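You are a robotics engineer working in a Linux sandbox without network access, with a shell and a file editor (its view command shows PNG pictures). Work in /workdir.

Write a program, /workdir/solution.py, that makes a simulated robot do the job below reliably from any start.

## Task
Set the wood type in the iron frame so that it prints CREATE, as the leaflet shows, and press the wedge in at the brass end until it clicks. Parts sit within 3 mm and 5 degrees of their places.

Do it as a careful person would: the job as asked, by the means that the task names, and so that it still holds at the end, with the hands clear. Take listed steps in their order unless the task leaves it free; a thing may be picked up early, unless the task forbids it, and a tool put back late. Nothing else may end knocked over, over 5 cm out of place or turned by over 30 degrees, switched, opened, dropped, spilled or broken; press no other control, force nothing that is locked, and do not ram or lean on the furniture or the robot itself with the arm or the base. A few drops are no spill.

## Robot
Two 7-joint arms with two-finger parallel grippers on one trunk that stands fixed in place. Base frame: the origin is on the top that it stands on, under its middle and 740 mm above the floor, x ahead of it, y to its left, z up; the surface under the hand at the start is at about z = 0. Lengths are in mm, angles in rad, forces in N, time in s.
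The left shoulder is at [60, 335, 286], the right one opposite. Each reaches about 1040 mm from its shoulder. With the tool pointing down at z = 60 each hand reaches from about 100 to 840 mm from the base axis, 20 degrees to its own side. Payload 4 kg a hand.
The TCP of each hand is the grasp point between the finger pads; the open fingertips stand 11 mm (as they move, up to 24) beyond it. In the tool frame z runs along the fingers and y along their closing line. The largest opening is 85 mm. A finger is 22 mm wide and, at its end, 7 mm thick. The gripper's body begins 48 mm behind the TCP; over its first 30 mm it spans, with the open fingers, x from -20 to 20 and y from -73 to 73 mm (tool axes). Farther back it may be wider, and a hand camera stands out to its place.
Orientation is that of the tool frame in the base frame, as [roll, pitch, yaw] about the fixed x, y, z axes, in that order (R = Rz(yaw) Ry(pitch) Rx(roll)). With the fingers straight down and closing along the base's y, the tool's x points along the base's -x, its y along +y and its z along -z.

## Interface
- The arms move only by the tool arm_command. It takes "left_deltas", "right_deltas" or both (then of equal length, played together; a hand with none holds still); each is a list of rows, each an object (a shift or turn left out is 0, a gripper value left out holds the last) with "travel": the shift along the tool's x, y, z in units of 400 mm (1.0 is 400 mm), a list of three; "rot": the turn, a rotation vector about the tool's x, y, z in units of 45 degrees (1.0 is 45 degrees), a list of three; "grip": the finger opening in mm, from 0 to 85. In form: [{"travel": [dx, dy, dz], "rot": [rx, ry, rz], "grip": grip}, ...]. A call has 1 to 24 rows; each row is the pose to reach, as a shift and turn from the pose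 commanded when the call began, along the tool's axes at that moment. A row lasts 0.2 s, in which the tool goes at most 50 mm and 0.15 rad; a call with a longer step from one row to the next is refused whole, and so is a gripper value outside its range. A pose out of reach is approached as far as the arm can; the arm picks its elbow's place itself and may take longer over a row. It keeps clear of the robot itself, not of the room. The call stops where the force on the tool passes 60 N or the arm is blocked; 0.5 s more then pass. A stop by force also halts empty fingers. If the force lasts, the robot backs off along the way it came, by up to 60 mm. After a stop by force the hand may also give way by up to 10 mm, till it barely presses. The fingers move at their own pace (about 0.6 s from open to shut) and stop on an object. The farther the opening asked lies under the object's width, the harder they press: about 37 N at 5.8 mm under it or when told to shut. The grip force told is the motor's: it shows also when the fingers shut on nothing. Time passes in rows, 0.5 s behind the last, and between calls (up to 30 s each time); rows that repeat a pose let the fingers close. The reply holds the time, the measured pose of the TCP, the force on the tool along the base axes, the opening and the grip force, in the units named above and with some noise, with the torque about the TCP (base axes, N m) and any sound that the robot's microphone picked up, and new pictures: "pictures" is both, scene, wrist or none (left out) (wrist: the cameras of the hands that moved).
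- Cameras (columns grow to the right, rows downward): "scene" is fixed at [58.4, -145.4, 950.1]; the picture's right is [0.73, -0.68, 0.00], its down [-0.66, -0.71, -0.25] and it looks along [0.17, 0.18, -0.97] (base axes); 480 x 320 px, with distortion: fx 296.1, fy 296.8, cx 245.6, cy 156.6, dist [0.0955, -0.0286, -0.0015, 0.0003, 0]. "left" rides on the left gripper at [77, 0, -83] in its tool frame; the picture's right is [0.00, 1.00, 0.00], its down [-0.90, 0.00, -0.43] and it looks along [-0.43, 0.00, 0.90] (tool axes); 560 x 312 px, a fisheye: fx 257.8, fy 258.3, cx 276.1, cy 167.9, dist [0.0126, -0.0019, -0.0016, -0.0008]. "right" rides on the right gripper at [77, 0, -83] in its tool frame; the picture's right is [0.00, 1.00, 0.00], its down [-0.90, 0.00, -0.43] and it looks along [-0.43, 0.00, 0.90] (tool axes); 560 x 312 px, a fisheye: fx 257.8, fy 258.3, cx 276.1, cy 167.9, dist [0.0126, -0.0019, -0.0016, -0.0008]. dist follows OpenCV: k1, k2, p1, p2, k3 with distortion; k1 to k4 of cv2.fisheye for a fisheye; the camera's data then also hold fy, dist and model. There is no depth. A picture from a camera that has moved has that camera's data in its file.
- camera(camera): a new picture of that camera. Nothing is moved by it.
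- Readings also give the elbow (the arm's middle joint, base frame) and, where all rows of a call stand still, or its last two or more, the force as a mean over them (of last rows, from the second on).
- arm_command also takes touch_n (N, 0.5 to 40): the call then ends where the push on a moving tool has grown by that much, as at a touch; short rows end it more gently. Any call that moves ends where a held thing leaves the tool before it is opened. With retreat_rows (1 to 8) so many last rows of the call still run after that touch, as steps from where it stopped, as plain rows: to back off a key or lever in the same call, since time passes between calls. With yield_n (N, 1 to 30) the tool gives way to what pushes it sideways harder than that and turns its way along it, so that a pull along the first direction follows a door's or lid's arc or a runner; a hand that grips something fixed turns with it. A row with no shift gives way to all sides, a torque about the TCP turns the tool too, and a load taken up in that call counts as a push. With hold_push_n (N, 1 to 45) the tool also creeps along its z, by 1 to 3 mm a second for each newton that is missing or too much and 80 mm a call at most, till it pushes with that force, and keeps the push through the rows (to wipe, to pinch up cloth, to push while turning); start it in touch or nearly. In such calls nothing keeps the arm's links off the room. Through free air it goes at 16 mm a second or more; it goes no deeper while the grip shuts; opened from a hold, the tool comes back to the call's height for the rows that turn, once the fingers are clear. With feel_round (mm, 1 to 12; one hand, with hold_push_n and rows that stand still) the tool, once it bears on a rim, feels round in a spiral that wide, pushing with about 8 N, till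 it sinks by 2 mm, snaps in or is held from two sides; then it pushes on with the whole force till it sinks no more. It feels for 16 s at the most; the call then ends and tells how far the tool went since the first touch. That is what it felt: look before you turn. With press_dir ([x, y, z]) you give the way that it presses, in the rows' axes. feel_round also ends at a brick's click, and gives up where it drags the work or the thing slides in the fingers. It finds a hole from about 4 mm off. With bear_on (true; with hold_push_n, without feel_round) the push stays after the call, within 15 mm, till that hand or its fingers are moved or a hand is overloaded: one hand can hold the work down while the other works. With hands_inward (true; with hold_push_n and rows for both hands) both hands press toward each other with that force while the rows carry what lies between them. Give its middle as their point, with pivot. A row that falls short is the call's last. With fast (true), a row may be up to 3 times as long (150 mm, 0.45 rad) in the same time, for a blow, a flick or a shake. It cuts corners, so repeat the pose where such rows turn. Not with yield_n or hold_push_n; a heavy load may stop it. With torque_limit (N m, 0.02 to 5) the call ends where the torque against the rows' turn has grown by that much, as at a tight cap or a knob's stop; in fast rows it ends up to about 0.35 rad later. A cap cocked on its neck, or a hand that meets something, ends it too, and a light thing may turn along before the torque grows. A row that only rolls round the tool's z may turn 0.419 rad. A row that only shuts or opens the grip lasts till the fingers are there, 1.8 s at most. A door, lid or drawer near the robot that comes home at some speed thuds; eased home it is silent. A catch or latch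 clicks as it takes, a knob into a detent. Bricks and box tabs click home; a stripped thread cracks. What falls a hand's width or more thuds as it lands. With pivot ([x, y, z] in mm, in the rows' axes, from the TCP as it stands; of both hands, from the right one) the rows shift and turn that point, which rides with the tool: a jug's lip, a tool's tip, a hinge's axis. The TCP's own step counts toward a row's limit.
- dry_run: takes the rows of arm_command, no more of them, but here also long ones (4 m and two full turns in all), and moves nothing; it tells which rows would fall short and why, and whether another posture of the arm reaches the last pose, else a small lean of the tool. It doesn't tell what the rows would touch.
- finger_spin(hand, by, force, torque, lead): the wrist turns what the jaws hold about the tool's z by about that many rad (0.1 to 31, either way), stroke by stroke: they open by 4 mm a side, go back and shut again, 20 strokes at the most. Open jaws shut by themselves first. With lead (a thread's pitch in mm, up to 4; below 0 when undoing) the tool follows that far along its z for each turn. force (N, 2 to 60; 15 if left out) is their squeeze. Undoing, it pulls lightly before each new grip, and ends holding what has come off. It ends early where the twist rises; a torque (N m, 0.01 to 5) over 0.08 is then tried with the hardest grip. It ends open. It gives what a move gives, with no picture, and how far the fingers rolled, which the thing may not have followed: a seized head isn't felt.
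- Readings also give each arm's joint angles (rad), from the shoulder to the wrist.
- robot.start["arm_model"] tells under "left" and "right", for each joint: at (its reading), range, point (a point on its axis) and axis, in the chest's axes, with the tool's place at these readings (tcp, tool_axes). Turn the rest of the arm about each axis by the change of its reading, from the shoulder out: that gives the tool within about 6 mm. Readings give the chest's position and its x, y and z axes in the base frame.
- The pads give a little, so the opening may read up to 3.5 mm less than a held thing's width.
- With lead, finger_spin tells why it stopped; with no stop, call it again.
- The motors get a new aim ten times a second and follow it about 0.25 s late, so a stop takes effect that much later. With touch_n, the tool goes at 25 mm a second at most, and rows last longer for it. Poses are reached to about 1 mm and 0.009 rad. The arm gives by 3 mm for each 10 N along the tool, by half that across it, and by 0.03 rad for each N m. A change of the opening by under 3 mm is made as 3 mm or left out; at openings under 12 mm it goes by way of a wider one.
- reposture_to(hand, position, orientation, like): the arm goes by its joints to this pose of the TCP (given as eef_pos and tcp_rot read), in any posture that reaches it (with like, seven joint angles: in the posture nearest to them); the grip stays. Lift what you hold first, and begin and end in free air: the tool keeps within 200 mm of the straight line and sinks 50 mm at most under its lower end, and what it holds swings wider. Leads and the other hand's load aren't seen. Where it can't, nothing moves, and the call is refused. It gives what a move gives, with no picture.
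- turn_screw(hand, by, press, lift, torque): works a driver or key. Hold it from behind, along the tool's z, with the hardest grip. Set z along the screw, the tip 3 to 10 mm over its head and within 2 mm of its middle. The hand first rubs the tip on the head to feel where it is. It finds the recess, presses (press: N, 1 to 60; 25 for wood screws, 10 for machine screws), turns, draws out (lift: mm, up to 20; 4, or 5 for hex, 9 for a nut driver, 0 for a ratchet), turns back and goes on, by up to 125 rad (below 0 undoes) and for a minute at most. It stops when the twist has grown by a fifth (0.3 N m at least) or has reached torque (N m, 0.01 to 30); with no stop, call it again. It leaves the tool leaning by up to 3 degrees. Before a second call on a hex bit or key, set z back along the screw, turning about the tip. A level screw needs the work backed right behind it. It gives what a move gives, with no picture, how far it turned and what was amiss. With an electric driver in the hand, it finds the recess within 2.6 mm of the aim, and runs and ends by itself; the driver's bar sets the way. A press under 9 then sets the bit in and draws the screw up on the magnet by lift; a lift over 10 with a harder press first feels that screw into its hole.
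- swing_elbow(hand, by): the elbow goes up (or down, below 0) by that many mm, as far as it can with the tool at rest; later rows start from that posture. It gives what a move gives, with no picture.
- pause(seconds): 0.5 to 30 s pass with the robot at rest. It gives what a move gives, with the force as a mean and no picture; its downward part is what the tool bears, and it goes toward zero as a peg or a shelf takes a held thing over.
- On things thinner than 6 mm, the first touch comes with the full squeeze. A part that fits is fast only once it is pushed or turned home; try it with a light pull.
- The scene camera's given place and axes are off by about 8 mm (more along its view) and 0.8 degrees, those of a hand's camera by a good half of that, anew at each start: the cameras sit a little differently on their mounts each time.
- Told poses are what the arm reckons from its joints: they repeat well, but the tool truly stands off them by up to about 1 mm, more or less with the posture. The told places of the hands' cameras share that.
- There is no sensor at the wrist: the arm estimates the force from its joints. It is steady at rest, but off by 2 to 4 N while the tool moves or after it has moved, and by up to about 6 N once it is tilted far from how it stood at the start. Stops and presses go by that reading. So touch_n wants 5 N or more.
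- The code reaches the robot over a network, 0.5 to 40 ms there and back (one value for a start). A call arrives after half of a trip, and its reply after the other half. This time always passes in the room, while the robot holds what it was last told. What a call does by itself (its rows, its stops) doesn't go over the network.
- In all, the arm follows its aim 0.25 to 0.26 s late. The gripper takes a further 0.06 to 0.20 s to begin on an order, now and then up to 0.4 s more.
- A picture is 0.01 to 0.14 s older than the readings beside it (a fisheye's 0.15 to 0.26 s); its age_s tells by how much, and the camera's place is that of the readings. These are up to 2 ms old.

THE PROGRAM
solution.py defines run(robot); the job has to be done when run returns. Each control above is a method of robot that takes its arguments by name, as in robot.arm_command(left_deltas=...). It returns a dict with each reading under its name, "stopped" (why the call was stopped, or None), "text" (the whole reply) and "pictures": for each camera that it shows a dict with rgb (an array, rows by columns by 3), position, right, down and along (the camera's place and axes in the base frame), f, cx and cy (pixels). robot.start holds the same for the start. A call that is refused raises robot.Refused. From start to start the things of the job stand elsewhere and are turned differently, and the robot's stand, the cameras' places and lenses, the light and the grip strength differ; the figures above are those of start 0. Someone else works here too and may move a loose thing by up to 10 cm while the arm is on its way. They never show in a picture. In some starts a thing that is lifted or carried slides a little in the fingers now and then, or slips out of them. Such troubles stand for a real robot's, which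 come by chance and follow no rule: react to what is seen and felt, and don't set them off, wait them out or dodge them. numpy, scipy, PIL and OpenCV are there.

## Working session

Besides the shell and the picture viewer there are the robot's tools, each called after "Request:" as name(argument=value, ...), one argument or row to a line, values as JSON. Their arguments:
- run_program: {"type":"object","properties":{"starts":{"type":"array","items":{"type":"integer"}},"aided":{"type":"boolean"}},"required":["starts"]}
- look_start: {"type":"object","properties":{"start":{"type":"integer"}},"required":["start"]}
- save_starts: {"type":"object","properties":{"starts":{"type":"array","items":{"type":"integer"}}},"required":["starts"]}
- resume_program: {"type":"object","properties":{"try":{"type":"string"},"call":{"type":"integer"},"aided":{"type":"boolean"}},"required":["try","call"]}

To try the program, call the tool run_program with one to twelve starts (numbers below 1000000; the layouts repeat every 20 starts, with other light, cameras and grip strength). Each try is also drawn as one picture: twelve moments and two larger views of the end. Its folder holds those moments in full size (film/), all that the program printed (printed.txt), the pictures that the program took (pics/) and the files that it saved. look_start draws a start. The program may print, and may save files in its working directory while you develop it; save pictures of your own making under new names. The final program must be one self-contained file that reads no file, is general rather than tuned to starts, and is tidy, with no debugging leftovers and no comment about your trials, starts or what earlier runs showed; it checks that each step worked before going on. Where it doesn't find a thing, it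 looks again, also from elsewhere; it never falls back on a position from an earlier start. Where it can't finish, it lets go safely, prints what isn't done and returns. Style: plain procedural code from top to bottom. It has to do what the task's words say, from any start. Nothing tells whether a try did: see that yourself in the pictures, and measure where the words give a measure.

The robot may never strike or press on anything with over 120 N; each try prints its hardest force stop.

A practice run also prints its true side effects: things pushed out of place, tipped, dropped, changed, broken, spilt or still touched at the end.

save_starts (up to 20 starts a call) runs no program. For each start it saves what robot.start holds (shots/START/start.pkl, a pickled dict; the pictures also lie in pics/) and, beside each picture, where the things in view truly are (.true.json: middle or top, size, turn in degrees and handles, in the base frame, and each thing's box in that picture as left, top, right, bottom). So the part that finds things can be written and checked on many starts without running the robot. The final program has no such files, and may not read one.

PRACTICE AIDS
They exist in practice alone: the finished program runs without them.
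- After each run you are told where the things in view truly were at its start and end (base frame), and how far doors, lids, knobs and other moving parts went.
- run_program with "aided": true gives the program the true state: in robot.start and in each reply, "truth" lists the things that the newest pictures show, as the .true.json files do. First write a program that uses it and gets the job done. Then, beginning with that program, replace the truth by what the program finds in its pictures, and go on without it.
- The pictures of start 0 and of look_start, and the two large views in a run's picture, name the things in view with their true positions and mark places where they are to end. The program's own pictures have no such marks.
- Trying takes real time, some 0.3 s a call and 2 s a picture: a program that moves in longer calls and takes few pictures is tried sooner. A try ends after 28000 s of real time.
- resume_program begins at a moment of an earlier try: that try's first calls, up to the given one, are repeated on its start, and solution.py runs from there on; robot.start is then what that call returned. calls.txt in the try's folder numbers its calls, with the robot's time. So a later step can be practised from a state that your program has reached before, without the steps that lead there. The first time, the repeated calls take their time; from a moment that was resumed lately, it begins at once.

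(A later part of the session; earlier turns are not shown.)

Request:
run_program(
  starts=[52300,52301,52302,52303,52304,52305,52306,52307,52308,52309],
)

```text
start 52300: the program ran to its end; ended at 533 s after 425 calls; force stops 0; side effects: none; picture: runs/037_start52300/film.png
truly, at the start (base frame, mm): iron type frame middle [239.0, -23.0, 9.0], turned -20.0 degrees; letter c block middle [223.0, -156.0, 17.0], turned -87.0 degrees; letter r block middle [320.0, 230.0, 17.0], turned -96.0 degrees; letter e block middle [233.0, 295.0, 17.0], turned 4.0 degrees; letter a block middle [240.0, 223.0, 17.0], turned -82.0 degrees; letter t block middle [301.0, -163.0, 17.0], turned 79.0 degrees; letter e block middle [221.0, -228.0, 17.0], turned -105.0 degrees; flower block middle [315.0, 302.0, 17.0], turned -71.0 degrees; red wedge middle [299.0, -235.0, 16.0], turned -85.0 degrees; word stamp leaflet middle [549.0, -75.0, 133.0], turned -95.0 degrees; letter tray middle [295.0, 299.0, 6.0], turned -86.0 degrees; wedge tray middle [279.0, -229.0, 6.0], turned -93.0 degrees; letter k block middle [234.0, 365.0, 17.0], turned -93.0 degrees; letter n block middle [215.0, -298.0, 17.0], turned -84.0 degrees
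truly, at the end (base frame, mm): iron type frame middle [326.0, -17.0, 9.0], turned -20.0 degrees; letter c block middle [400.0, -43.0, 20.0], turned -20.0 degrees; letter r block middle [376.0, -35.0, 20.0], turned -20.0 degrees; letter e block middle [285.0, -2.0, 20.0], turned -20.0 degrees; letter a block middle [331.0, -19.0, 20.0], turned -20.0 degrees; letter t block middle [307.0, -10.0, 20.0], turned -20.0 degrees; letter e block middle [354.0, -27.0, 20.0], turned -20.0 degrees; flower block middle [265.0, 5.0, 20.0], turned 160.0 degrees; red wedge middle [248.0, 11.0, 19.0], turned -19.0 degrees; pink t-shirt middle [265.0, 557.0, 22.0], its own corners (two of the hem, then the upper outer ends) [[288.0, 507.0, 3.0], [259.0, 561.0, 2.0], [327.0, 590.0, 1.0], [150.0, 513.0, 2.0]], the middle of its top edge [230.0, 602.0, 2.0], 22% lying open; letter k block middle [234.0, 365.0, 17.0], turned -93.0 degrees
CREATE is set and the wedge has clicked.

start 52301: the program ran to its end; ended at 470 s after 380 calls; force stops 0; side effects: none; picture: runs/037_start52301/film.png
truly, at the start (base frame, mm): iron type frame middle [305.0, 68.0, 9.0], turned -169.0 degrees; letter c block middle [265.0, -168.0, 17.0], turned -86.0 degrees; letter r block middle [356.0, 271.0, 17.0], turned -102.0 degrees; letter e block middle [276.0, 343.0, 17.0], turned -2.0 degrees; letter a block middle [276.0, 271.0, 17.0], turned -88.0 degrees; letter t block middle [343.0, -172.0, 17.0], turned 80.0 degrees; letter e block middle [265.0, -240.0, 17.0], turned -104.0 degrees; flower block middle [358.0, 343.0, 17.0], turned -77.0 degrees; red wedge middle [343.0, -244.0, 16.0], turned -84.0 degrees; wedge tray middle [323.0, -239.0, 6.0], turned -92.0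 degrees; word stamp leaflet middle [592.0, 106.0, 133.0], turned -87.0 degrees; letter tray middle [338.0, 341.0, 6.0], turned -92.0 degrees; letter n block middle [260.0, -309.0, 17.0], turned -83.0 degrees; letter k block middle [284.0, 413.0, 17.0], turned -99.0 degrees
truly, at the end (base frame, mm): iron type frame middle [305.0, 68.0, 9.0], turned -169.0 degrees; letter c block middle [228.0, 53.0, 20.0], turned -169.0 degrees; letter r block middle [253.0, 58.0, 20.0], turned -169.0 degrees; letter e block middle [348.0, 77.0, 20.0], turned -169.0 degrees; letter a block middle [300.0, 67.0, 20.0], turned -169.0 degrees; letter t block middle [325.0, 72.0, 20.0], turned -169.0 degrees; letter e block middle [276.0, 62.0, 20.0], turned -169.0 degrees; flower block middle [369.0, 81.0, 20.0], turned -169.0 degrees; red wedge middle [386.0, 84.0, 19.0], turned 11.0 degrees; letter k block middle [284.0, 413.0, 17.0], turned -99.0 degrees; letter tray middle [338.0, 341.0, 6.0], turned -92.0 degrees; pink t-shirt middle [315.0, 607.0, 22.0], its own corners (two of the hem, then the upper outer ends) [[338.0, 557.0, 3.0], [309.0, 611.0, 2.0], [377.0, 640.0, 1.0], [200.0, 563.0, 2.0]], the middle of its top edge [280.0, 652.0, 2.0], 22% lying open
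CREATE is set and the wedge has clicked.

start 52302: the program ran to its end; ended at 574 s after 430 calls; force stops 0; side effects: none; picture: runs/037_start52302/film.png
truly, at the start (base frame, mm): iron type frame middle [228.0, 1.0, 9.0], turned 110.0 degrees; letter c block middle [215.0, -226.0, 17.0], turned -77.0 degrees; letter r block middle [293.0, 179.0, 17.0], turned -101.0 degrees; letter e block middle [212.0, 250.0, 17.0], turned -1.0 degrees; letter a block middle [213.0, 178.0, 17.0], turned -87.0 degrees; letter t block middle [293.0, -219.0, 17.0], turned 89.0 degrees; letter e block middle [225.0, -297.0, 17.0], turned -95.0 degrees; flower block middle [294.0, 251.0, 17.0], turned -76.0 degrees; red wedge middle [303.0, -290.0, 16.0], turned -75.0 degrees; word stamp leaflet middle [545.0, -11.0, 133.0], turned -89.0 degrees; letter tray middle [274.0, 249.0, 6.0], turned -91.0 degrees; wedge tray middle [283.0, -289.0, 6.0], turned -83.0 degrees; letter k block middle [219.0, 320.0, 17.0], turned -98.0 degrees; letter n block middle [231.0, -367.0, 17.0], turned -74.0 degrees
truly, at the end (base frame, mm): iron type frame middle [228.0, 2.0, 9.0], turned 110.0 degrees; letter c block middle [202.0, 76.0, 20.0], turned 110.0 degrees; letter r block middle [210.0, 52.0, 20.0], turned 110.0 degrees; letter e block middle [243.0, -39.0, 20.0], turned 110.0 degrees; letter a block middle [226.0, 7.0, 20.0], turned 110.0 degrees; letter t block middle [235.0, -18.0, 20.0], turned 110.0 degrees; letter e block middle [218.0, 30.0, 20.0], turned 110.0 degrees; flower block middle [251.0, -59.0, 20.0], turned -70.0 degrees; red wedge middle [256.0, -76.0, 19.0], turned -71.0 degrees; pink t-shirt middle [265.0, 557.0, 22.0], its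 own corners (two of the hem, then the upper outer ends) [[288.0, 507.0, 3.0], [259.0, 561.0, 2.0], [327.0, 590.0, 1.0], [150.0, 513.0, 2.0]], the middle of its top edge [230.0, 602.0, 2.0], 22% lying open
CREATE is set and the wedge has clicked.

start 52303: the program ran to its end; ended at 516 s after 402 calls; force stops 0; side effects: none; picture: runs/037_start52303/film.png
truly, at the start (base frame, mm): iron type frame middle [288.0, 13.0, 9.0], turned -75.0 degrees; letter c block middle [245.0, -171.0, 17.0], turned -87.0 degrees; letter r block middle [306.0, 208.0, 17.0], turned -102.0 degrees; letter e block middle [227.0, 281.0, 17.0], turned -2.0 degrees; letter a block middle [226.0, 209.0, 17.0], turned -88.0 degrees; letter t block middle [323.0, -176.0, 17.0], turned 79.0 degrees; letter e block middle [244.0, -243.0, 17.0], turned -105.0 degrees; flower block middle [309.0, 280.0, 17.0], turned -77.0 degrees; red wedge middle [322.0, -248.0, 16.0], turned -85.0 degrees; word stamp leaflet middle [564.0, -26.0, 133.0], turned -91.0 degrees; wedge tray middle [302.0, -243.0, 6.0], turned -93.0 degrees; letter tray middle [289.0, 279.0, 6.0], turned -92.0 degrees; letter n block middle [239.0, -313.0, 17.0], turned -84.0 degrees; letter k block middle [236.0, 351.0, 17.0], turned -99.0 degrees
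truly, at the end (base frame, mm): iron type frame middle [288.0, 12.0, 9.0], turned -75.0 degrees; letter c block middle [309.0, -63.0, 20.0], turned -75.0 degrees; letter r block middle [302.0, -39.0, 20.0], turned -75.0 degrees; letter e block middle [277.0, 55.0, 20.0], turned -75.0 degrees; letter a block middle [290.0, 8.0, 20.0], turned -75.0 degrees; letter t block middle [283.0, 32.0, 20.0], turned -75.0 degrees; letter e block middle [296.0, -16.0, 20.0], turned -75.0 degrees; flower block middle [271.0, 75.0, 20.0], turned -75.0 degrees; red wedge middle [267.0, 92.0, 19.0], turned -75.0 degrees; pink t-shirt middle [265.0, 557.0, 22.0], its own corners (two of the hem, then the upper outer ends) [[288.0, 507.0, 3.0], [259.0, 561.0, 2.0], [327.0, 590.0, 1.0], [150.0, 513.0, 2.0]], the middle of its top edge [230.0, 602.0, 2.0], 22% lying open
CREATE is set and the wedge has clicked.

start 52304: the program ran to its end; ended at 670 s after 497 calls; force stops 0; side effects: none; picture: runs/037_start52304/film.png
truly, at the start (base frame, mm): iron type frame middle [278.0, 43.0, 9.0], turned -142.0 degrees; letter c block middle [272.0, -120.0, 17.0], turned -88.0 degrees; letter r block middle [364.0, 211.0, 17.0], turned -95.0 degrees; letter e block middle [276.0, 274.0, 17.0], turned 5.0 degrees; letter a block middle [284.0, 203.0, 17.0], turned -81.0 degrees; letter t block middle [350.0, -128.0, 17.0], turned 78.0 degrees; letter e block middle [268.0, -192.0, 17.0], turned -106.0 degrees; flower block middle [358.0, 283.0, 17.0], turned -70.0 degrees; red wedge middle [346.0, -200.0, 16.0], turned -86.0 degrees; letter tray middle [338.0, 279.0, 6.0], turned -85.0 degrees; word stamp leaflet middle [605.0, -33.0, 133.0], turned -92.0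 degrees; wedge tray middle [326.0, -194.0, 6.0], turned -94.0 degrees; letter k block middle [276.0, 345.0, 17.0], turned -92.0 degrees; letter n block middle [261.0, -261.0, 17.0], turned -85.0 degrees
truly, at the end (base frame, mm): iron type frame middle [278.0, 43.0, 9.0], turned -142.0 degrees; letter c block middle [217.0, -5.0, 20.0], turned -143.0 degrees; letter r block middle [364.0, 211.0, 17.0], turned -95.0 degrees; letter e block middle [276.0, 274.0, 17.0], turned 5.0 degrees; letter a block middle [284.0, 203.0, 17.0], turned -81.0 degrees; letter t block middle [350.0, -128.0, 17.0], turned 78.0 degrees; letter e block middle [268.0, -192.0, 17.0], turned -106.0 degrees; flower block middle [358.0, 283.0, 17.0], turned -70.0 degrees; red wedge middle [346.0, -200.0, 16.0], turned -86.0 degrees; pink t-shirt middle [315.0, 607.0, 22.0], its own corners (two of the hem, then the upper outer ends) [[338.0, 557.0, 3.0], [309.0, 611.0, 2.0], [377.0, 640.0, 1.0], [200.0, 563.0, 2.0]], the middle of its top edge [280.0, 652.0, 2.0], 22% lying open; letter k block middle [276.0, 345.0, 17.0], turned -92.0 degrees
Not done: not set: R, E, A, T, E, flower, wedge.

start 52305: the program ran to its end; ended at 538 s after 423 calls; force stops 0; side effects: none; picture: runs/037_start52305/film.png
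truly, at the start (base frame, mm): iron type frame middle [307.0, 49.0, 9.0], turned 138.0 degrees; letter c block middle [287.0, -153.0, 17.0], turned -92.0 degrees; letter r block middle [351.0, 277.0, 17.0], turned -106.0 degrees; letter e block middle [277.0, 355.0, 17.0], turned -6.0 degrees; letter a block middle [271.0, 284.0, 17.0], turned -92.0 degrees; letter t block middle [364.0, -166.0, 17.0], turned 74.0 degrees; letter e block middle [279.0, -224.0, 17.0], turned -110.0 degrees; flower block middle [359.0, 349.0, 17.0], turned -81.0 degrees; red wedge middle [356.0, -237.0, 16.0], turned -90.0 degrees; wedge tray middle [337.0, -231.0, 6.0], turned -98.0 degrees; word stamp leaflet middle [611.0, 103.0, 133.0], turned -90.0 degrees; letter n block middle [267.0, -293.0, 17.0], turned -89.0 degrees; letter tray middle [339.0, 349.0, 6.0], turned -96.0 degrees; letter k block middle [291.0, 424.0, 17.0], turned -103.0 degrees
truly, at the end (base frame, mm): iron type frame middle [307.0, 49.0, 9.0], turned 138.0 degrees; letter c block middle [248.0, 101.0, 20.0], turned 138.0 degrees; letter r block middle [267.0, 85.0, 20.0], turned 138.0 degrees; letter e block middle [340.0, 20.0, 20.0], turned 138.0 degrees; letter a block middle [303.0, 52.0, 20.0], turned 138.0 degrees; letter t block middle [322.0, 35.0, 20.0], turned 138.0 degrees; letter e block middle [285.0, 69.0, 20.0], turned 138.0 degrees; flower block middle [355.0, 5.0, 20.0], turned -42.0 degrees; red wedge middle [369.0, -6.0, 19.0], turned -42.0 degrees; letter k block middle [291.0, 424.0, 17.0], turned -103.0 degrees; letter tray middle [339.0, 349.0, 6.0], turned -96.0 degrees; pink t-shirt middle [315.0, 607.0, 22.0], its own corners (two of the hem, then the upper outer ends)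 [[338.0, 557.0, 3.0], [309.0, 611.0, 2.0], [377.0, 640.0, 1.0], [200.0, 563.0, 2.0]], the middle of its top edge [280.0, 652.0, 2.0], 22% lying open
CREATE is set and the wedge has clicked.

start 52306: the program ran to its end; ended at 590 s after 432 calls; force stops 0; side effects: none; picture: runs/037_start52306/film.png
truly, at the start (base frame, mm): iron type frame middle [292.0, 65.0, 9.0], turned 88.0 degrees; letter c block middle [268.0, -176.0, 17.0], turned -82.0 degrees; letter r block middle [360.0, 275.0, 17.0], turned -95.0 degrees; letter e block middle [273.0, 337.0, 17.0], turned 5.0 degrees; letter a block middle [281.0, 266.0, 17.0], turned -81.0 degrees; letter t block middle [346.0, -176.0, 17.0], turned 84.0 degrees; letter e block middle [272.0, -248.0, 17.0], turned -100.0 degrees; flower block middle [354.0, 346.0, 17.0], turned -70.0 degrees; red wedge middle [350.0, -248.0, 16.0], turned -80.0 degrees; letter tray middle [334.0, 343.0, 6.0], turned -85.0 degrees; word stamp leaflet middle [584.0, 39.0, 133.0], turned -90.0 degrees; letter k block middle [272.0, 407.0, 17.0], turned -92.0 degrees; wedge tray middle [330.0, -244.0, 6.0], turned -88.0 degrees; letter n block middle [272.0, -318.0, 17.0], turned -79.0 degrees; pink t-shirt middle [315.0, 607.0, 22.0], its own corners (two of the hem, then the upper outer ends) [[338.0, 557.0, 3.0], [309.0, 611.0, 2.0], [377.0, 640.0, 1.0], [200.0, 563.0, 2.0]], the middle of its top edge [280.0, 652.0, 2.0], 22% lying open
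truly, at the end (base frame, mm): iron type frame middle [292.0, 66.0, 9.0], turned 88.0 degrees; letter c block middle [295.0, 144.0, 20.0], turned 88.0 degrees; letter r block middle [294.0, 119.0, 20.0], turned 88.0 degrees; letter e block middle [291.0, 21.0, 20.0], turned 88.0 degrees; letter a block middle [292.0, 70.0, 20.0], turned 88.0 degrees; letter t block middle [292.0, 44.0, 20.0], turned 88.0 degrees; letter e block middle [293.0, 95.0, 20.0], turned 88.0 degrees; flower block middle [290.0, 0.0, 20.0], turned -92.0 degrees; red wedge middle [290.0, -18.0, 19.0], turned -91.0 degrees; letter k block middle [272.0, 407.0, 17.0], turned -92.0 degrees; letter tray middle [334.0, 343.0, 6.0], turned -85.0 degrees; pink t-shirt middle [315.0, 607.0, 22.0], its own corners (two of the hem, then the upper outer ends) [[338.0, 557.0, 3.0], [309.0, 611.0, 2.0], [377.0, 640.0, 1.0], [200.0, 563.0, 2.0]], the middle of its top edge [280.0, 652.0, 2.0], 22% lying open; letter n block middle [272.0, -318.0, 17.0], turned -79.0 degrees
CREATE is set and the wedge has clicked.

start 52307: the program ran to its end; ended at 917 s after 689 calls; force stops 0; side effects: none; picture: runs/037_start52307/film.png
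truly, at the start (base frame, mm): iron type frame middle [372.0, 109.0, 9.0], turned -20.0 degrees; letter c block middle [295.0, -143.0, 17.0], turned -87.0 degrees; letter r block middle [362.0, 258.0, 17.0], turned -92.0 degrees; letter e block middle [271.0, 317.0, 17.0], turned 8.0 degrees; letter a block middle [282.0, 246.0, 17.0], turned -78.0 degrees; letter t block middle [373.0, -148.0, 17.0], turned 79.0 degrees; letter e block middle [294.0, -215.0, 17.0], turned -105.0 degrees; flower block middle [352.0, 330.0, 17.0], turned -67.0 degrees; red wedge middle [372.0, -220.0, 16.0], turned -85.0 degrees; word stamp leaflet middle [612.0, 18.0, 133.0], turned -89.0 degrees; wedge tray middle [352.0, -215.0, 6.0], turned -93.0 degrees; letter tray middle [332.0, 325.0, 6.0], turned -82.0 degrees; letter n block middle [289.0, -284.0, 17.0], turned -84.0 degrees; letter k block middle [268.0, 387.0, 17.0], turned -89.0 degrees
truly, at the end (base frame, mm): iron type frame middle [372.0, 109.0, 9.0], turned -20.0 degrees; letter c block middle [446.0, 82.0, 20.0], turned -20.0 degrees; letter r block middle [422.0, 90.0, 20.0], turned -20.0 degrees; letter e block middle [331.0, 123.0, 20.0], turned -20.0 degrees; letter a block middle [377.0, 107.0, 20.0], turned -20.0 degrees; letter t block middle [353.0, 116.0, 20.0], turned -20.0 degrees; letter e block middle [400.0, 98.0, 20.0], turned -20.0 degrees; flower block middle [311.0, 131.0, 20.0], turned -20.0 degrees; red wedge middle [294.0, 137.0, 19.0], turned -20.0 degrees; letter k block middle [268.0, 387.0, 17.0], turned -89.0 degrees; pink t-shirt middle [315.0, 607.0, 22.0], its own corners (two of the hem, then the upper outer ends) [[338.0, 557.0, 3.0], [309.0, 611.0, 2.0], [377.0, 640.0, 1.0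], [200.0, 563.0, 2.0]], the middle of its top edge [280.0, 652.0, 2.0], 22% lying open; letter tray middle [332.0, 325.0, 6.0], turned -82.0 degrees
CREATE is set and the wedge has clicked.

start 52308: the program ran to its end; ended at 585 s after 445 calls; force stops 0; side effects: none; picture: runs/037_start52308/film.png
truly, at the start (base frame, mm): iron type frame middle [260.0, 60.0, 9.0], turned 59.0 degrees; letter c block middle [271.0, -182.0, 17.0], turned -76.0 degrees; letter r block middle [359.0, 266.0, 17.0], turned -104.0 degrees; letter e block middle [281.0, 341.0, 17.0], turned -4.0 degrees; letter a block middle [279.0, 269.0, 17.0], turned -90.0 degrees; letter t block middle [348.0, -173.0, 17.0], turned 90.0 degrees; letter e block middle [283.0, -253.0, 17.0], turned -94.0 degrees; flower block middle [363.0, 338.0, 17.0], turned -79.0 degrees; red wedge middle [361.0, -244.0, 16.0], turned -74.0 degrees; word stamp leaflet middle [603.0, 26.0, 133.0], turned -92.0 degrees; wedge tray middle [340.0, -243.0, 6.0], turned -82.0 degrees; letter tray middle [343.0, 337.0, 6.0], turned -94.0 degrees; letter n block middle [291.0, -323.0, 17.0], turned -73.0 degrees; letter k block middle [291.0, 411.0, 17.0], turned -101.0 degrees
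truly, at the end (base frame, mm): iron type frame middle [260.0, 60.0, 9.0], turned 59.0 degrees; letter c block middle [300.0, 127.0, 20.0], turned 59.0 degrees; letter r block middle [288.0, 105.0, 20.0], turned 59.0 degrees; letter e block middle [275.0, 85.0, 20.0], turned 59.0 degrees; letter a block middle [263.0, 64.0, 20.0], turned 59.0 degrees; letter t block middle [249.0, 42.0, 20.0], turned 59.0 degrees; letter e block middle [237.0, 22.0, 20.0], turned 59.0 degrees; flower block middle [226.0, 4.0, 20.0], turned -121.0 degrees; red wedge middle [217.0, -11.0, 19.0], turned -121.0 degrees; letter k block middle [291.0, 411.0, 17.0], turned -101.0 degrees; letter tray middle [343.0, 337.0, 6.0], turned -94.0 degrees; pink t-shirt middle [315.0, 607.0, 22.0], its own corners (two of the hem, then the upper outer ends) [[338.0, 556.0, 3.0], [309.0, 611.0, 2.0], [377.0, 639.0, 1.0], [200.0, 563.0, 2.0]], the middle of its top edge [280.0, 652.0, 2.0], 22% lying open; letter n block middle [291.0, -323.0, 17.0], turned -73.0 degrees
CREATE is set and the wedge has clicked.

start 52309: the program ran to its end; ended at 469 s after 375 calls; force stops 0; side effects: none; picture: runs/037_start52309/film.png
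truly, at the start (base frame, mm): iron type frame middle [253.0, 11.0, 9.0], turned -180.0 degrees; letter c block middle [241.0, -178.0, 17.0], turned -85.0 degrees; letter r block middle [314.0, 231.0, 17.0], turned -97.0 degrees; letter e block middle [229.0, 296.0, 17.0], turned 3.0 degrees; letter a block middle [234.0, 224.0, 17.0], turned -83.0 degrees; letter t block middle [319.0, -182.0, 17.0], turned 81.0 degrees; letter e block middle [241.0, -250.0, 17.0], turned -103.0 degrees; flower block middle [310.0, 303.0, 17.0], turned -72.0 degrees; red wedge middle [319.0, -254.0, 16.0], turned -83.0 degrees; word stamp leaflet middle [546.0, -52.0, 133.0], turned -90.0 degrees; wedge tray middle [299.0, -249.0, 6.0], turned -91.0 degrees; letter tray middle [290.0, 299.0, 6.0], turned -87.0 degrees; letter n block middle [238.0, -320.0, 17.0], turned -82.0 degrees; letter k block middle [231.0, 366.0, 17.0], turned -94.0 degrees
truly, at the end (base frame, mm): iron type frame middle [253.0, 11.0, 9.0], turned -180.0 degrees; letter c block middle [175.0, 11.0, 20.0], turned -180.0 degrees; letter r block middle [200.0, 11.0, 20.0], turned -180.0 degrees; letter e block middle [297.0, 11.0, 20.0], turned -180.0 degrees; letter a block middle [248.0, 11.0, 20.0], turned -180.0 degrees; letter t block middle [274.0, 11.0, 20.0], turned -180.0 degrees; letter e block middle [224.0, 11.0, 20.0], turned -180.0 degrees; flower block middle [318.0, 11.0, 20.0], turned 0.0 degrees; red wedge middle [336.0, 11.0, 19.0], turned 0.0 degrees; pink t-shirt middle [265.0, 557.0, 22.0], its own corners (two of the hem, then the upper outer ends) [[288.0, 507.0, 3.0], [259.0, 561.0, 2.0], [327.0, 590.0, 1.0], [150.0, 513.0, 2.0]], the middle of its top edge [230.0, 602.0,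 2.0], 22% lying open
CREATE is set and the wedge has clicked.
```

```bash
cd /workdir && ls && wc -l solution.py && cat runs/037_start52304/printed.txt | tail -20 && ls runs/037_start52304 && ls runs/037_start52304/pics | wc -l
```

```text
bak
check.py
check2.py
colstat.py
dev.py
drop.py
ed.py
ends1.txt
ends2.txt
gather.py
lean_test.py
lib0.py
mk.sh
mont.py
nopress.py
off.py
p1_core.py
p2_find.py
p3_motion.py
p4_job.py
pics
probe_mast.py
probe_press.py
probe_state.py
proto.py
rep.sh
runs
shim.py
shots
solution.py
start0
t1.py
t10.py
t11.py
t12.py
t13.py
t14.py
t15.py
t16.py
t17.py
t18.py
t19.py
t2.py
t20.py
t21.py
t22.py
t23.py
t24.py
t25.py
t26.py
t27.py
t28.py
t29.py
t3.py
t30.py
t31.py
t32.py
t33.py
t34.py
t35.py
t36.py
t37.py
t38.py
t4.py
t5.py
t50.py
t51.py
t52.py
t53.py
t54.py
t55.py
t6.py
t7.py
t8.py
t9.py
tmp
topple.py
vis.py
1329 solution.py
Not done: not set: R, E, A, T, E, flower, wedge.
calls.txt
film
film.png
pics
printed.txt
solution.py
148
```

```bash
cd /workdir && cat p4_job.py
```

```text
# ---------------------------------------------------------------- looking round

def survey(robot):
    """Finds the trays and the leaflet from high above each side, and returns the pictures."""
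    views, scene['trays'] = [], []
    for hand in SIDE:
        rise(robot, hand, 330)
    for hand in SIDE:
        for aside in (170, 240, 310):
            move(robot, hand, [300, aside * SIDE[hand], 330, SIDE[hand] * PI / 2, 0], grip=85)
            views.append(look(robot, hand))
            tray = find_tray(views[-1])
            if tray:
                scene['trays'].append(dict(tray, view=views[-1]))
                break
    scene['leaflet'] = find_leaflet(views)
    return views


def locate_frame(robot):
    """Looks for the frame from high up, from one side after another."""
    for place, yaw in itertools.product(([290, 40], [290, 150], [290, -70]), (PI / 2, -PI / 2)):
        view = look_at(robot, np.array([*place, 0]), 270, [yaw, yaw + 0.4, yaw - 0.4])
        frame = view and find_frame(view)
        if frame:
            place_frame(frame)
            return True
    return False


def calibrate(robot, hand):
    """Fits the mount of a hand's camera, and the frame with it, to pictures of the frame from its four sides."""
    frame, views = scene['frame'], []
    yaws = [yaw_of(frame) + k * PI / 2 for k in range(4)]
    for k in sorted(range(4), key=lambda k: SIDE[hand] * (yaws[k] - bearing(hand, frame['pos'])) % (2 * PI)):
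        for ahead, height in [(0, 110)] if k % 2 else [(45, 55), (-65, 55)]:
            place = frame['pos'] + ahead * heading(yaws[k])
            views.append(look_at(robot, place, height, yaws[k] + np.array([0, 0.4, -0.4]), [hand]))
    views, fits = [view for view in views if view], []
    if len(views) < 4:
        return None
    for shift in itertools.product((0, -6, 6), (0, -6, 6), (0,)):
        mounts[hand] = np.zeros(6)
        fit = fit_body(dict(frame, pos=frame['pos'] + shift), views, [10, 10, 0, 0, 0, 0.1], [24, 16, 10, 6, 4, 3, 3],
                       calibrate=True)
        fits.append(dict(fit, mount=mounts[hand]))
        if fit['match'] > 0.9:
            break
    best = max(fits, key=lambda fit: fit['match'])
    mounts[hand] = best['mount'] * (best['match'] > 0.75)
    return best if best['match'] > 0.75 else None


def get_bearings(robot):
    """Finds the frame and calibrates both cameras. Each arm reckons its place a little off: the first one's counts."""
    views, first = survey(robot), None
    for hand in SIDE:
        frame = calibrate(robot, hand) if first else None
        for attempt in range(3):
            if not frame and attempt:
                park(robot, hand)
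            frame = frame or (locate_frame(robot) and calibrate(robot, hand))
        if not frame:
            return False
        if first and np.linalg.norm(first['pos'] - frame['pos']) < 5:
            offsets[hand] = first['pos'] - frame['pos']
            aims[hand]['pos'] += offsets[hand]
        else:
            first = scene['frame'] = frame
    scene['trays'] = [find_tray(tray['view']) or tray for tray in scene['trays']]
    scene['leaflet'] = find_leaflet(views)
    return True


def check_line(robot):
    """Looks at the frame and reads what stands in it, and what lies on and around it."""
    for attempt in range(3):
        frame = scene['frame']
        yaws = yaw_of(frame) + PI / 2 + np.roll([0, PI, 0.5, PI + 0.5, -0.5, PI - 0.5], -attempt)
        view = look_at(robot, frame['pos'], 110, yaws)
        if view:
            frame = fit_body(frame, [view], [6, 6, 0, 0, 0, 0.06], [16, 10, 6, 3, 2, 2], blockers=scene['line'])
            if frame['match'] > 0.55:
                place_frame(frame)
                scene['line'] = read_line(view)
                scene['parts'] = [part for part in scene['parts']
                                  if all(np.linalg.norm(part['pos'] - seated['pos']) > 10 for seated in scene['line'])]
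                find_parts(view, frame['pos'], 150)
                return True
        locate_frame(robot)
    return False


def search(robot, name):
    """Looks over the trays and the top around them, from ever other sides, until the part or a stray shows."""
    places = [tray['pos'] for tray in scene['trays']]
    places += [np.array([x, y, 0]) for y in (40, 300, -240, 480, -420) for x in (220, 380)]
    for yaw, place in itertools.product((PI / 2, -PI / 2), places):
        yaw *= np.sign(place[1])
        view = look_at(robot, place, 190, yaw + np.array([0, 0.6, -0.6, PI / 2, -PI / 2]))
        if view and any(part['name'] in (name, 'stray') for part in find_parts(view, place, 190)):
            return


def examine(robot, place, name):
    """Works out from all round how a part lies, taking it for the named one unless its face tells otherwise."""
    yaws = np.arange(4) * PI / 2 + scene['luck'].uniform(0, PI / 2)
    views = [view for view in (look_at(robot, place, 75, yaw + np.array([0, 0.4, -0.4])) for yaw in yaws) if view]
    if len(views) < 2:
        return None
    read = name != 'wedge' and read_together(place, views)
    read = read and fit_body(read, views, [1.5, 1.5, 2, 0.15, 0.15, 0.05], [5, 3, 2])
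    if read and (read['match'] > 0.45 or read['score'] > 0.85):
        return read
    body = fit_lying(name, place, views)
    if body['match'] < 0.47:
        return None
    if name == 'wedge':
        return body
    poses = [dict(body, rot=body['rot'] @ turn([0, k * PI / 2, 0])) for k in (0, 2, 1, 3)]
    for pose in poses:
        x, y, z = pose['rot'][:, 2]
        if abs(z) < 0.75 and max(ink_on(views, other) for other in poses) < 0.35:
            yaw = math.atan2(-y, -x)
            view = look_at(robot, body['pos'] - 50 * heading(yaw), 60, yaw + np.array([0, 0.4, -0.4, 0.8, -0.8]))
            views += [view] if view else []
    pose = max(poses, key=lambda pose: ink_on(views, pose) - 0.14 * pose['rot'][2, 2])
    return fit_body(pose, views, [1, 1, 1, 0, 0, 0.03], [4, 3, 2, 2])


# ---------------------------------------------------------------- planning a grasp

def forget(part):
    scene['parts'] = [other for other in scene['parts'] if other is not part]


def carry_height():
    return max([31, *map(top_of, scene['parts'])]) + 20


def grasp_of(part, axis, flip, lean, shifts):
    """A stance that takes the part across one of its axes and nothing else, as deep as there is room, and the
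    opening to come with. It lies off the part's middle by the first of the shifts that allows this."""
    closing, width = part['rot'][:, axis], part['size'][axis]
    yaw = math.atan2(closing[1], closing[0]) - PI / 2
    along = tool_at(np.array([0, 0, 0, yaw + flip, lean]))['rot'][:, 2]
    for shift, gap, depth in itertools.product(shifts, (width + 16, width + 7), (2.5, 1, -1, -3, -5)):
        stance = np.array([*(part['pos'] + shift * heading(yaw) + depth * along), yaw + flip, lean])
        if not obstructed(to_base(tool_at(stance), np.vstack([hand_shape(gap), hand_shape(width)])), part):
            return stance, gap
    return None, None


def way_between(grasp, goal, height):
    """The stances of a carry: over the part, at it, lifted, over the goal, and at the goal."""
    return [at_height(grasp, grasp[2] + 51), grasp, at_height(grasp, height), at_height(goal, height), goal]


def plan_setting(robot, part):
    """The best way to take an upright part straight to its place, held towards the brass end to spare its neighbour."""
    slot, options = slot_of(len(scene['line'])), []
    variants = [part, turned_round(part)] if part['name'] in ('flower', 'wedge') else [part]
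    forget(part)
    for body, flip, lean in itertools.product(variants, (0, PI), (0, 0.12, -0.12)):
        grasp, gap = grasp_of(body, 1, flip, lean, [-max(0, 13.5 - part['size'][0] / 2)])
        if grasp is not None:
            held = relative_to(tool_at(grasp), body)
            goal = stance_holding(held, seated_at(part['name'], slot), 0)
            cost = 8 * abs(lean) + (slot if flip else -slot) / 150 + scene['luck'].uniform(0, scene['setbacks'])
            options += [(cost, hand, way_between(grasp, goal, carry_height()), (held, gap)) for hand in SIDE]
    scene['parts'].append(part)
    return choose(robot, options)


def free_spots(part):
    """Level places with room around them and well short of the leaflet, nearest first."""
    ring = level_grid([0, 0, 2.5], (48, 48), 8).reshape(-1, 3)
    spots = [spot for spot in level_grid([310, 30, 0], (100, 400), 20).reshape(-1, 3)
             if spot[0] < np.interp(spot[1], *scene['leaflet']) - 100]
    chosen = []
    for spot in sorted(spots, key=lambda spot: np.linalg.norm(spot - part['pos'])):
        spot[2] = floor_under(spot)
        if all(np.linalg.norm(spot - other) > 45 for other in chosen) and not obstructed(spot + ring, part):
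            chosen.append(spot)
    return chosen[:14]


def within_reach(hand, stance):
    return least_strain(hand, stance) < math.inf and clear_of_leaflet(stance)


def strain_of_righting(part):
    """The strain of the grasp that turns a part up from its side: the hand has to lean out over its face."""
    x, y, z = part['rot'][:, 2]
    if abs(z) > 0.75:
        return 0
    grasps = [np.array([*part['pos'], math.atan2(y, x) + flip + slack, lean])
              for flip, lean in ((0, 0.7), (PI, -0.55)) for slack in (-0.15, 0.15)]
    return min(3, *(max(least_strain(hand, grasp) if within_reach(hand, grasp) else math.inf for grasp in pair)
                    for hand in SIDE for pair in (grasps[:2], grasps[2:])))


def turnings_of(part):
    """The grasps of a part, each with a lean to let go at; best are those that leave its face most nearly upwards.

    Set down on an edge, a part falls onto the side that its middle lies over.
    """
    turnings, leans = [], (0, 0.15, -0.17, 0.35, -0.35, 0.7, -0.55)
    for axis, flip, lean in itertools.product(np.flatnonzero(np.abs(part['rot'][2]) < 0.6), (0, PI), leans):
        grasp, gap = grasp_of(part, axis, flip, lean, (0, -3, 3, -6.5, 6.5))
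        for hand, new_lean in itertools.product(SIDE, leans if grasp is not None else ()):
            held = relative_to(tool_at(grasp), part)
            upward = carried_by(tool_at(np.array([*grasp[:4], new_lean])), held)['rot'][2]
            shares = np.abs(upward) / part['size']
            _, second, top = shares.argsort()
            quarter_turns = 1 - np.sign(upward[top]) * (top == 2)
            cost = 6 * quarter_turns + 4 * shares[second] / shares[top] + (abs(lean) + abs(new_lean)) / 2
            cost += 6 * abs(part['rot'][2, axis]) + 0.6 * (axis != 1) + least_strain(hand, grasp)
            if shares[second] < 0.6 * shares[top] and within_reach(hand, grasp):
                turnings.append((cost, hand, grasp, gap, held, new_lean, np.abs(upward) @ part['size'] / 2))
    return sorted(turnings, key=lambda turning: turning[0])


def plan_moving(robot, part):
    """The best way to set a part down flat on a free place, turning its face upwards as far as one grasp can."""
    turnings, spots, height, options = turnings_of(part), free_spots(part), carry_height() + 20, []
    nearly_upright = [turning for turning in turnings[10:] if abs(turning[5]) < 0.2]
    for cost, hand, grasp, gap, held, lean, half_height in turnings[:10] + nearly_upright[:8]:
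        goals = []
        for spot, yaw in itertools.product(spots, np.arange(12) * PI / 6):
            goal = np.array([0, 0, 0, yaw, lean])
            goal[:3] = spot + half_height * UP - carried_by(tool_at(goal), held)['pos']
            if within_reach(hand, goal):
                strains = least_strain(hand, goal) + strain_of_righting(carried_by(tool_at(goal), held))
                goals.append((strains + np.linalg.norm(spot - part['pos']) / 400 + scene['luck'].uniform(0, 0.4), goal))
        goals = (entry for entry in sorted(goals, key=lambda entry: entry[0])
                 if not obstructed(to_base(tool_at(entry[1]), hand_shape(gap)) + UP, part))
        for extra, goal in itertools.islice(goals, 3):
            extra += scene['luck'].uniform(0, scene['setbacks'] / 3)
            options.append((cost + extra, hand, way_between(grasp, goal, height), (held, gap)))
    return choose(robot, options, tries=50)


# ---------------------------------------------------------------- handling the parts

def holds(hand, held):
    return abs(opening(hand) - np.abs(held['rot'][1]) @ held['size']) < 4.5


def let_go(robot, hand, gap):
    set_grip(robot, hand, gap)
    rise(robot, hand, carry_height() + 20)


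def pick(robot, hand, way, held, gap, part):
    """Checks from just above that the part is still there, and lifts it. Returns the stance that took it."""
    rise(robot, hand, carry_height() + 10)
    if not move(robot, hand, at_height(way[0], max(way[0][2], carry_height() + 10)), grip=gap):
        return None
    view, expected = look(robot, hand), carried_by(tool_at(way[1]), held)
    if part['name'] != 'wedge' and expected['rot'][2, 2] > 0.97:
        yaws = yaw_of(expected) + np.radians(np.arange(-12, 13, 3))
        seen = read_block(view, expected['pos'], 10, [part['name']], yaws)
        there = seen['score'] > LEGIBLE
        seen = fit_body(seen, [view], [1, 1, 0, 0, 0, 0.03], [3, 2, 2])
    else:
        seen = fit_body(expected, [view], [2, 2, 0, 0, 0, 0.03], [6, 4, 2, 2])
        there = seen['match'] > 0.5 * part['match']
    if not there:
        return None
    grasp = np.array([*to_base(seen, to_own(expected, way[1][:3])), *way[1][3:]])
    grasp[3] += Rotation.from_matrix(seen['rot'] @ expected['rot'].T).as_rotvec()[2]
    near = move(robot, hand, at_height(grasp, grasp[2] + 25), step=15, touch_n=12)
    if near and move(robot, hand, grasp, step=3, touch_n=10):
        set_grip(robot, hand, gap - 28)
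        if holds(hand, held):
            forget(part)
            move(robot, hand, at_height(grasp, way[2][2]), step=12)
            return grasp
    let_go(robot, hand, gap)
    return None


def put_down(robot, hand, held, gap, goal):
    """Carries the part over a place, lowers it until it bears, and lets go."""
    if move(robot, hand, at_height(goal, stance_now(hand)[2]), step=25) and holds(hand, held):
        if move(robot, hand, at_height(goal, goal[2] + 8), step=4, touch_n=13):
            move(robot, hand, at_height(goal, goal[2] - 1), step=1, touch_n=6)
    if holds(hand, held):
        rise(robot, hand, stance_now(hand)[2] + 1.1)
    let_go(robot, hand, gap)


def seat(robot, hand, held):
    """Lowers the held part into the frame a little short of its place, slides it home and lets go."""
    index, name, yaw = len(scene['line']), held['name'], stance_now(hand)[3]
    slot = slot_of(index)
    clearance = 5 + (slot_of(index - 1) - to_own(scene['frame'], scene['line'][-1]['pos'])[0] if index else 0)

    def stance(along, aside, foot):
        body = seated_at(name, along)
        goal = stance_holding(held, dict(body, pos=to_base(body, [0, aside, foot - POCKET_FLOOR])), yaw)
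        return at_height(goal, max(goal[2], RIM + 1.5 + 11 * abs(goal[4])))

    above = corners_of(carried_by(aims[hand], held))[:, 2].min()
    for aside in (0, 0.8, -0.8, 1.6, -1.6):
        if not (move(robot, hand, stance(slot - clearance, 0, above), step=25) and holds(hand, held)):
            return False
        view = look(robot, hand)
        part = fit_body(carried_by(view['tool'], held), [dict(view, opening=view['opening'] + 8)], [3, 1.5, 0, 0, 0, 0],
                        [9, 6, 4, 3, 2], axes=view['tool']['rot'])
        frame = fit_body(scene['frame'], [view], [1.5, 3, 0, 0, 0, 0.02], [10, 6, 4, 2, 2], axes=scene['frame']['rot'],
                         blockers=[part, *scene['line']])
        if frame['match'] < 0.5 or not holds(hand, held):
            return False
        place_frame(frame)
        held = dict(held, pos=relative_to(view['tool'], part)['pos']) if part['match'] > 0.3 else held
        along = slot - clearance
        lowered = (move(robot, hand, stance(along, aside, 36), step=10)
                   and move(robot, hand, stance(along, aside, RIM + 5), step=3, touch_n=8))
        if lowered and name == 'wedge':
            move(robot, hand, stance(slot + 2, aside, RIM + 5), step=1, touch_n=6)
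            along = to_own(scene['frame'], carried_by(tool_now(hand), held)['pos'])[0] - 1
            move(robot, hand, stance(along, aside, RIM + 5), step=1)
        if lowered and holds(hand, held):
            move(robot, hand, stance(along, aside, POCKET_FLOOR + 3.5), step=1.5, touch_n=8)
        if not holds(hand, held):
            return False
        foot = corners_of(carried_by(tool_now(hand), held))[:, 2].min()
        if foot < RIM - 3:
            if name != 'wedge':
                move(robot, hand, stance(slot + 0.7, aside, max(foot, POCKET_FLOOR + 3.5)), step=1.2, touch_n=8)
            let_go(robot, hand, 42)
            scene['line'].append(seated_at(name, slot))
            return True
        rise(robot, hand, stance(along, 0, above)[2], step=10)
        clearance += 1
    return False


def look_again(robot, place):
    view = look_at(robot, place, 150, scene['luck'].uniform(0, PI / 2) + np.arange(4) * PI / 2)
    if view:
        find_parts(view, place, 170)


def in_the_way(part):
    return bool(np.all(np.abs(to_own(scene['frame'], part['pos'])[:2]) < (108, 36)))


def next_part(robot, name):
    """What lies on the frame out of turn comes first, then the named part, then a stray; what has failed, later."""
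    def rank(part):
        order = {name: 1.5, 'stray': 2.5}.get(part['name'], math.inf)
        if in_the_way(part):
            order = to_own(scene['frame'], part['pos'])[0] / 300 + 0.7 * (part['name'] != 'stray')
        return order + 1.2 * sum(np.linalg.norm(part['pos'] - place) < 20 for place in scene['failed'])

    if min(map(rank, scene['parts']), default=math.inf) > 4.5:
        search(robot, name)
    return min((part for part in scene['parts'] if rank(part) < math.inf), key=rank, default=None)


def advance(robot):
    """Sets the next part of the line, or rights it, or clears its way, and tells whether that went well."""
    name = LINE[len(scene['line'])]
    found = next_part(robot, name)
    if found is None:
        return False
    scene['failed'].append(found['pos'])
    part = found
    if 'stuck' not in found and (found['name'] in ('stray', 'wedge') or scene['setbacks']):
        part = examine(robot, found['pos'], name if found['name'] == 'stray' else found['name'])
    forget(found)
    if part is None:
        look_again(robot, found['pos'])
        return False
    upright = part['rot'][2, 2] > 0.99
    if upright:
        standing = floor_under(part['pos']) + 10.5
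        part = dict(part, rot=turn(UP * yaw_of(part)),
                    pos=np.array([*part['pos'][:2], standing]) if abs(part['pos'][2] - standing) < 4 else part['pos'])
    scene['parts'].append(part)
    if upright and part['name'] != name and not in_the_way(part):
        return False
    setting = upright and part['name'] == name and plan_setting(robot, part)
    plan = setting or plan_moving(robot, part)
    if not plan:
        return False
    hand, way, (held, gap) = plan
    grasp = pick(robot, hand, way, held, gap, part)
    done = False
    if grasp is not None:
        scene['failed'].pop()
    if grasp is not None and holds(hand, held):
        done = setting and move(robot, hand, way[3], step=25) and seat(robot, hand, held)
        if not done and holds(hand, held):
            put_down(robot, hand, held, gap, grasp if setting else way[4])
            done = not setting and (abs(way[4][4] - grasp[4]) > 0.5 or in_the_way(part))
    forget(part)
    place = stance_now(hand)[:3]
    let_go(robot, hand, max(gap, opening(hand)))
    count = len(scene['line'])
    if not (done and setting):
        look_again(robot, place)
    return check_line(robot) and done and len(scene['line']) >= count


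def press_wedge(robot):
    """Presses the wedge down with shut fingers, held clear of the flower, until it clicks."""
    wedge = scene['line'][-1]
    place = to_base(wedge, [-6, 0, 0])[:2]
    ways = [[np.array([*place, height, yaw_of(wedge) + flip, 0]) for height in (60, 28)] for flip in (0, PI)]
    chosen = choose(robot, [(0, hand, way, None) for hand in SIDE for way in ways])
    if chosen is None:
        return False
    hand, way, _ = chosen
    if not (move(robot, hand, way[0], grip=0) and move(robot, hand, at_height(way[0], 34), step=4, touch_n=8)):
        rise(robot, hand, 70)
        return False
    sounds.clear()
    for force in (25, 36, 45):
        reply = note(robot.arm_command(**{hand + '_deltas': [{}] * 20}, hold_push_n=force))
        sounds.append(str(reply.get('heard') or ''))
        if any(sounds):
            break
    aim_at_reading(hand)
    rise(robot, hand, 70, step=8)
    return any(word in sound for sound in sounds for word in ('snap', 'click'))


# ---------------------------------------------------------------- the job

def set_type(robot):
    """Does the job and returns what is left undone, if anything."""
    if not (get_bearings(robot) and check_line(robot)):
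        return 'the frame was not found, so no type is set'
    for tray in scene['trays']:
        view = look_at(robot, tray['pos'], 190, np.sign(tray['pos'][1]) * np.array([PI / 2, 2.2, 1, PI, 0]))
        if view:
            find_parts(view, tray['pos'], 190)
    for _ in range(60):
        if len(scene['line']) < len(LINE):
            went_well = advance(robot)
        else:
            went_well = press_wedge(robot)
            if check_line(robot) and went_well and len(scene['line']) == len(LINE):
                return None
            if len(scene['line']) == len(LINE) and scene['setbacks'] % 3 == 2:
                wedge = scene['line'].pop()
                scene['parts'].append(dict(wedge, rot=wedge['rot'] @ turn([0, PI, 0]), match=0.3, stuck=True))
        scene['setbacks'] = 0 if went_well else scene['setbacks'] + 1
        if scene['setbacks'] > 10:
            break
        if scene['setbacks'] > 1:
            for hand in SIDE:
                park(robot, hand)
    missing = LINE[len(scene['line']):]
    return 'not set: ' + ', '.join(missing) if missing else 'the wedge has not clicked'


def withdraw(robot, hand):
    """Sets down whatever the hand still holds, and parks it."""
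    if 8 < opening(hand) < 36 and readings[hand + '_grasp_force'] > 8:
        move(robot, hand, at_height(stance_now(hand), 6), step=3, touch_n=8)
        let_go(robot, hand, opening(hand) + 14)
    park(robot, hand)


def run(robot):
    note(robot.start)
    parked.clear()
    table_colours.clear()
    scene.update(frame=None, line=[], parts=[], failed=[], setbacks=0, luck=np.random.default_rng(0))
    for hand in SIDE:
        offsets[hand], mounts[hand] = np.zeros(3), np.zeros(6)
        aim_at_reading(hand)
    try:
        undone = set_type(robot)
    except robot.Refused as refusal:
        undone = f'the robot refused a move ({refusal})'
    for hand in sorted(SIDE, key=lambda hand: stance_now(hand)[2]):
        with contextlib.suppress(robot.Refused):
            withdraw(robot, hand)
    print(f'Not done: {undone}.' if undone else 'CREATE is set and the wedge has clicked.')
```

```bash
cd /workdir && cat t38.py && python t38.py runs/037_start52304 0 60; ls runs/037_start52304/pics | head -160 | grep png | tr '\n' ' '
```

```text
import sys,glob,json,numpy as np
from PIL import Image, ImageDraw
d=sys.argv[1]; lo,hi=int(sys.argv[2]),int(sys.argv[3])
F=sorted(glob.glob(d+'/pics/*_left.png')+glob.glob(d+'/pics/*_right.png'),key=lambda p:int(p.split('/')[-1].split('_')[0]))[2:]
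print(len(F)); ims=[]
for i,f in list(enumerate(F))[lo:hi]:
    j=json.load(open(f[:-3]+'json')); im=Image.open(f).convert('RGB').crop((110,0,450,280)).resize((238,196))
    ImageDraw.Draw(im).text((2,2),'%d %s %d %d %d'%(i,f.split('/')[-1][:5],*j['position']),fill='yellow',stroke_width=1,stroke_fill='black'); ims.append(np.array(im))
ims+=[ims[0]*0]*(-len(ims)%8)
Image.fromarray(np.vstack([np.hstack(ims[i:i+8]) for i in range(0,len(ims),8)])).save(sys.argv[4] if len(sys.argv)>4 else 'tmp/a.png')
71
000_left.png 000_right.png 000_scene.png 008_left.png 014_right.png 022_left.png 029_left.png 034_left.png 038_left.png 045_left.png 050_left.png 055_left.png 068_right.png 074_right.png 081_right.png 086_right.png 091_right.png 098_right.png 105_right.png 117_left.png 127_right.png 131_right.png 139_right.png 145_right.png 158_left.png 164_left.png 175_right.png 182_right.png 188_right.png 198_right.png 211_right.png 221_left.png 226_left.png 231_left.png 236_left.png 246_left.png 250_left.png 255_left.png 262_left.png 272_left.png 276_left.png 280_left.png 290_left.png 294_left.png 299_left.png 308_left.png 313_left.png 317_left.png 326_left.png 331_left.png 335_left.png 340_left.png 346_left.png 356_left.png 361_left.png 366_left.png 372_left.png 376_left.png 384_left.png 391_left.png 399_left.png 406_left.png 411_left.png 427_left.png 436_left.png 449_left.png 459_left.png 469_left.png 484_left.png 494_left.png 502_left.png 515_left.png 525_left.png 539_left.png 
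```

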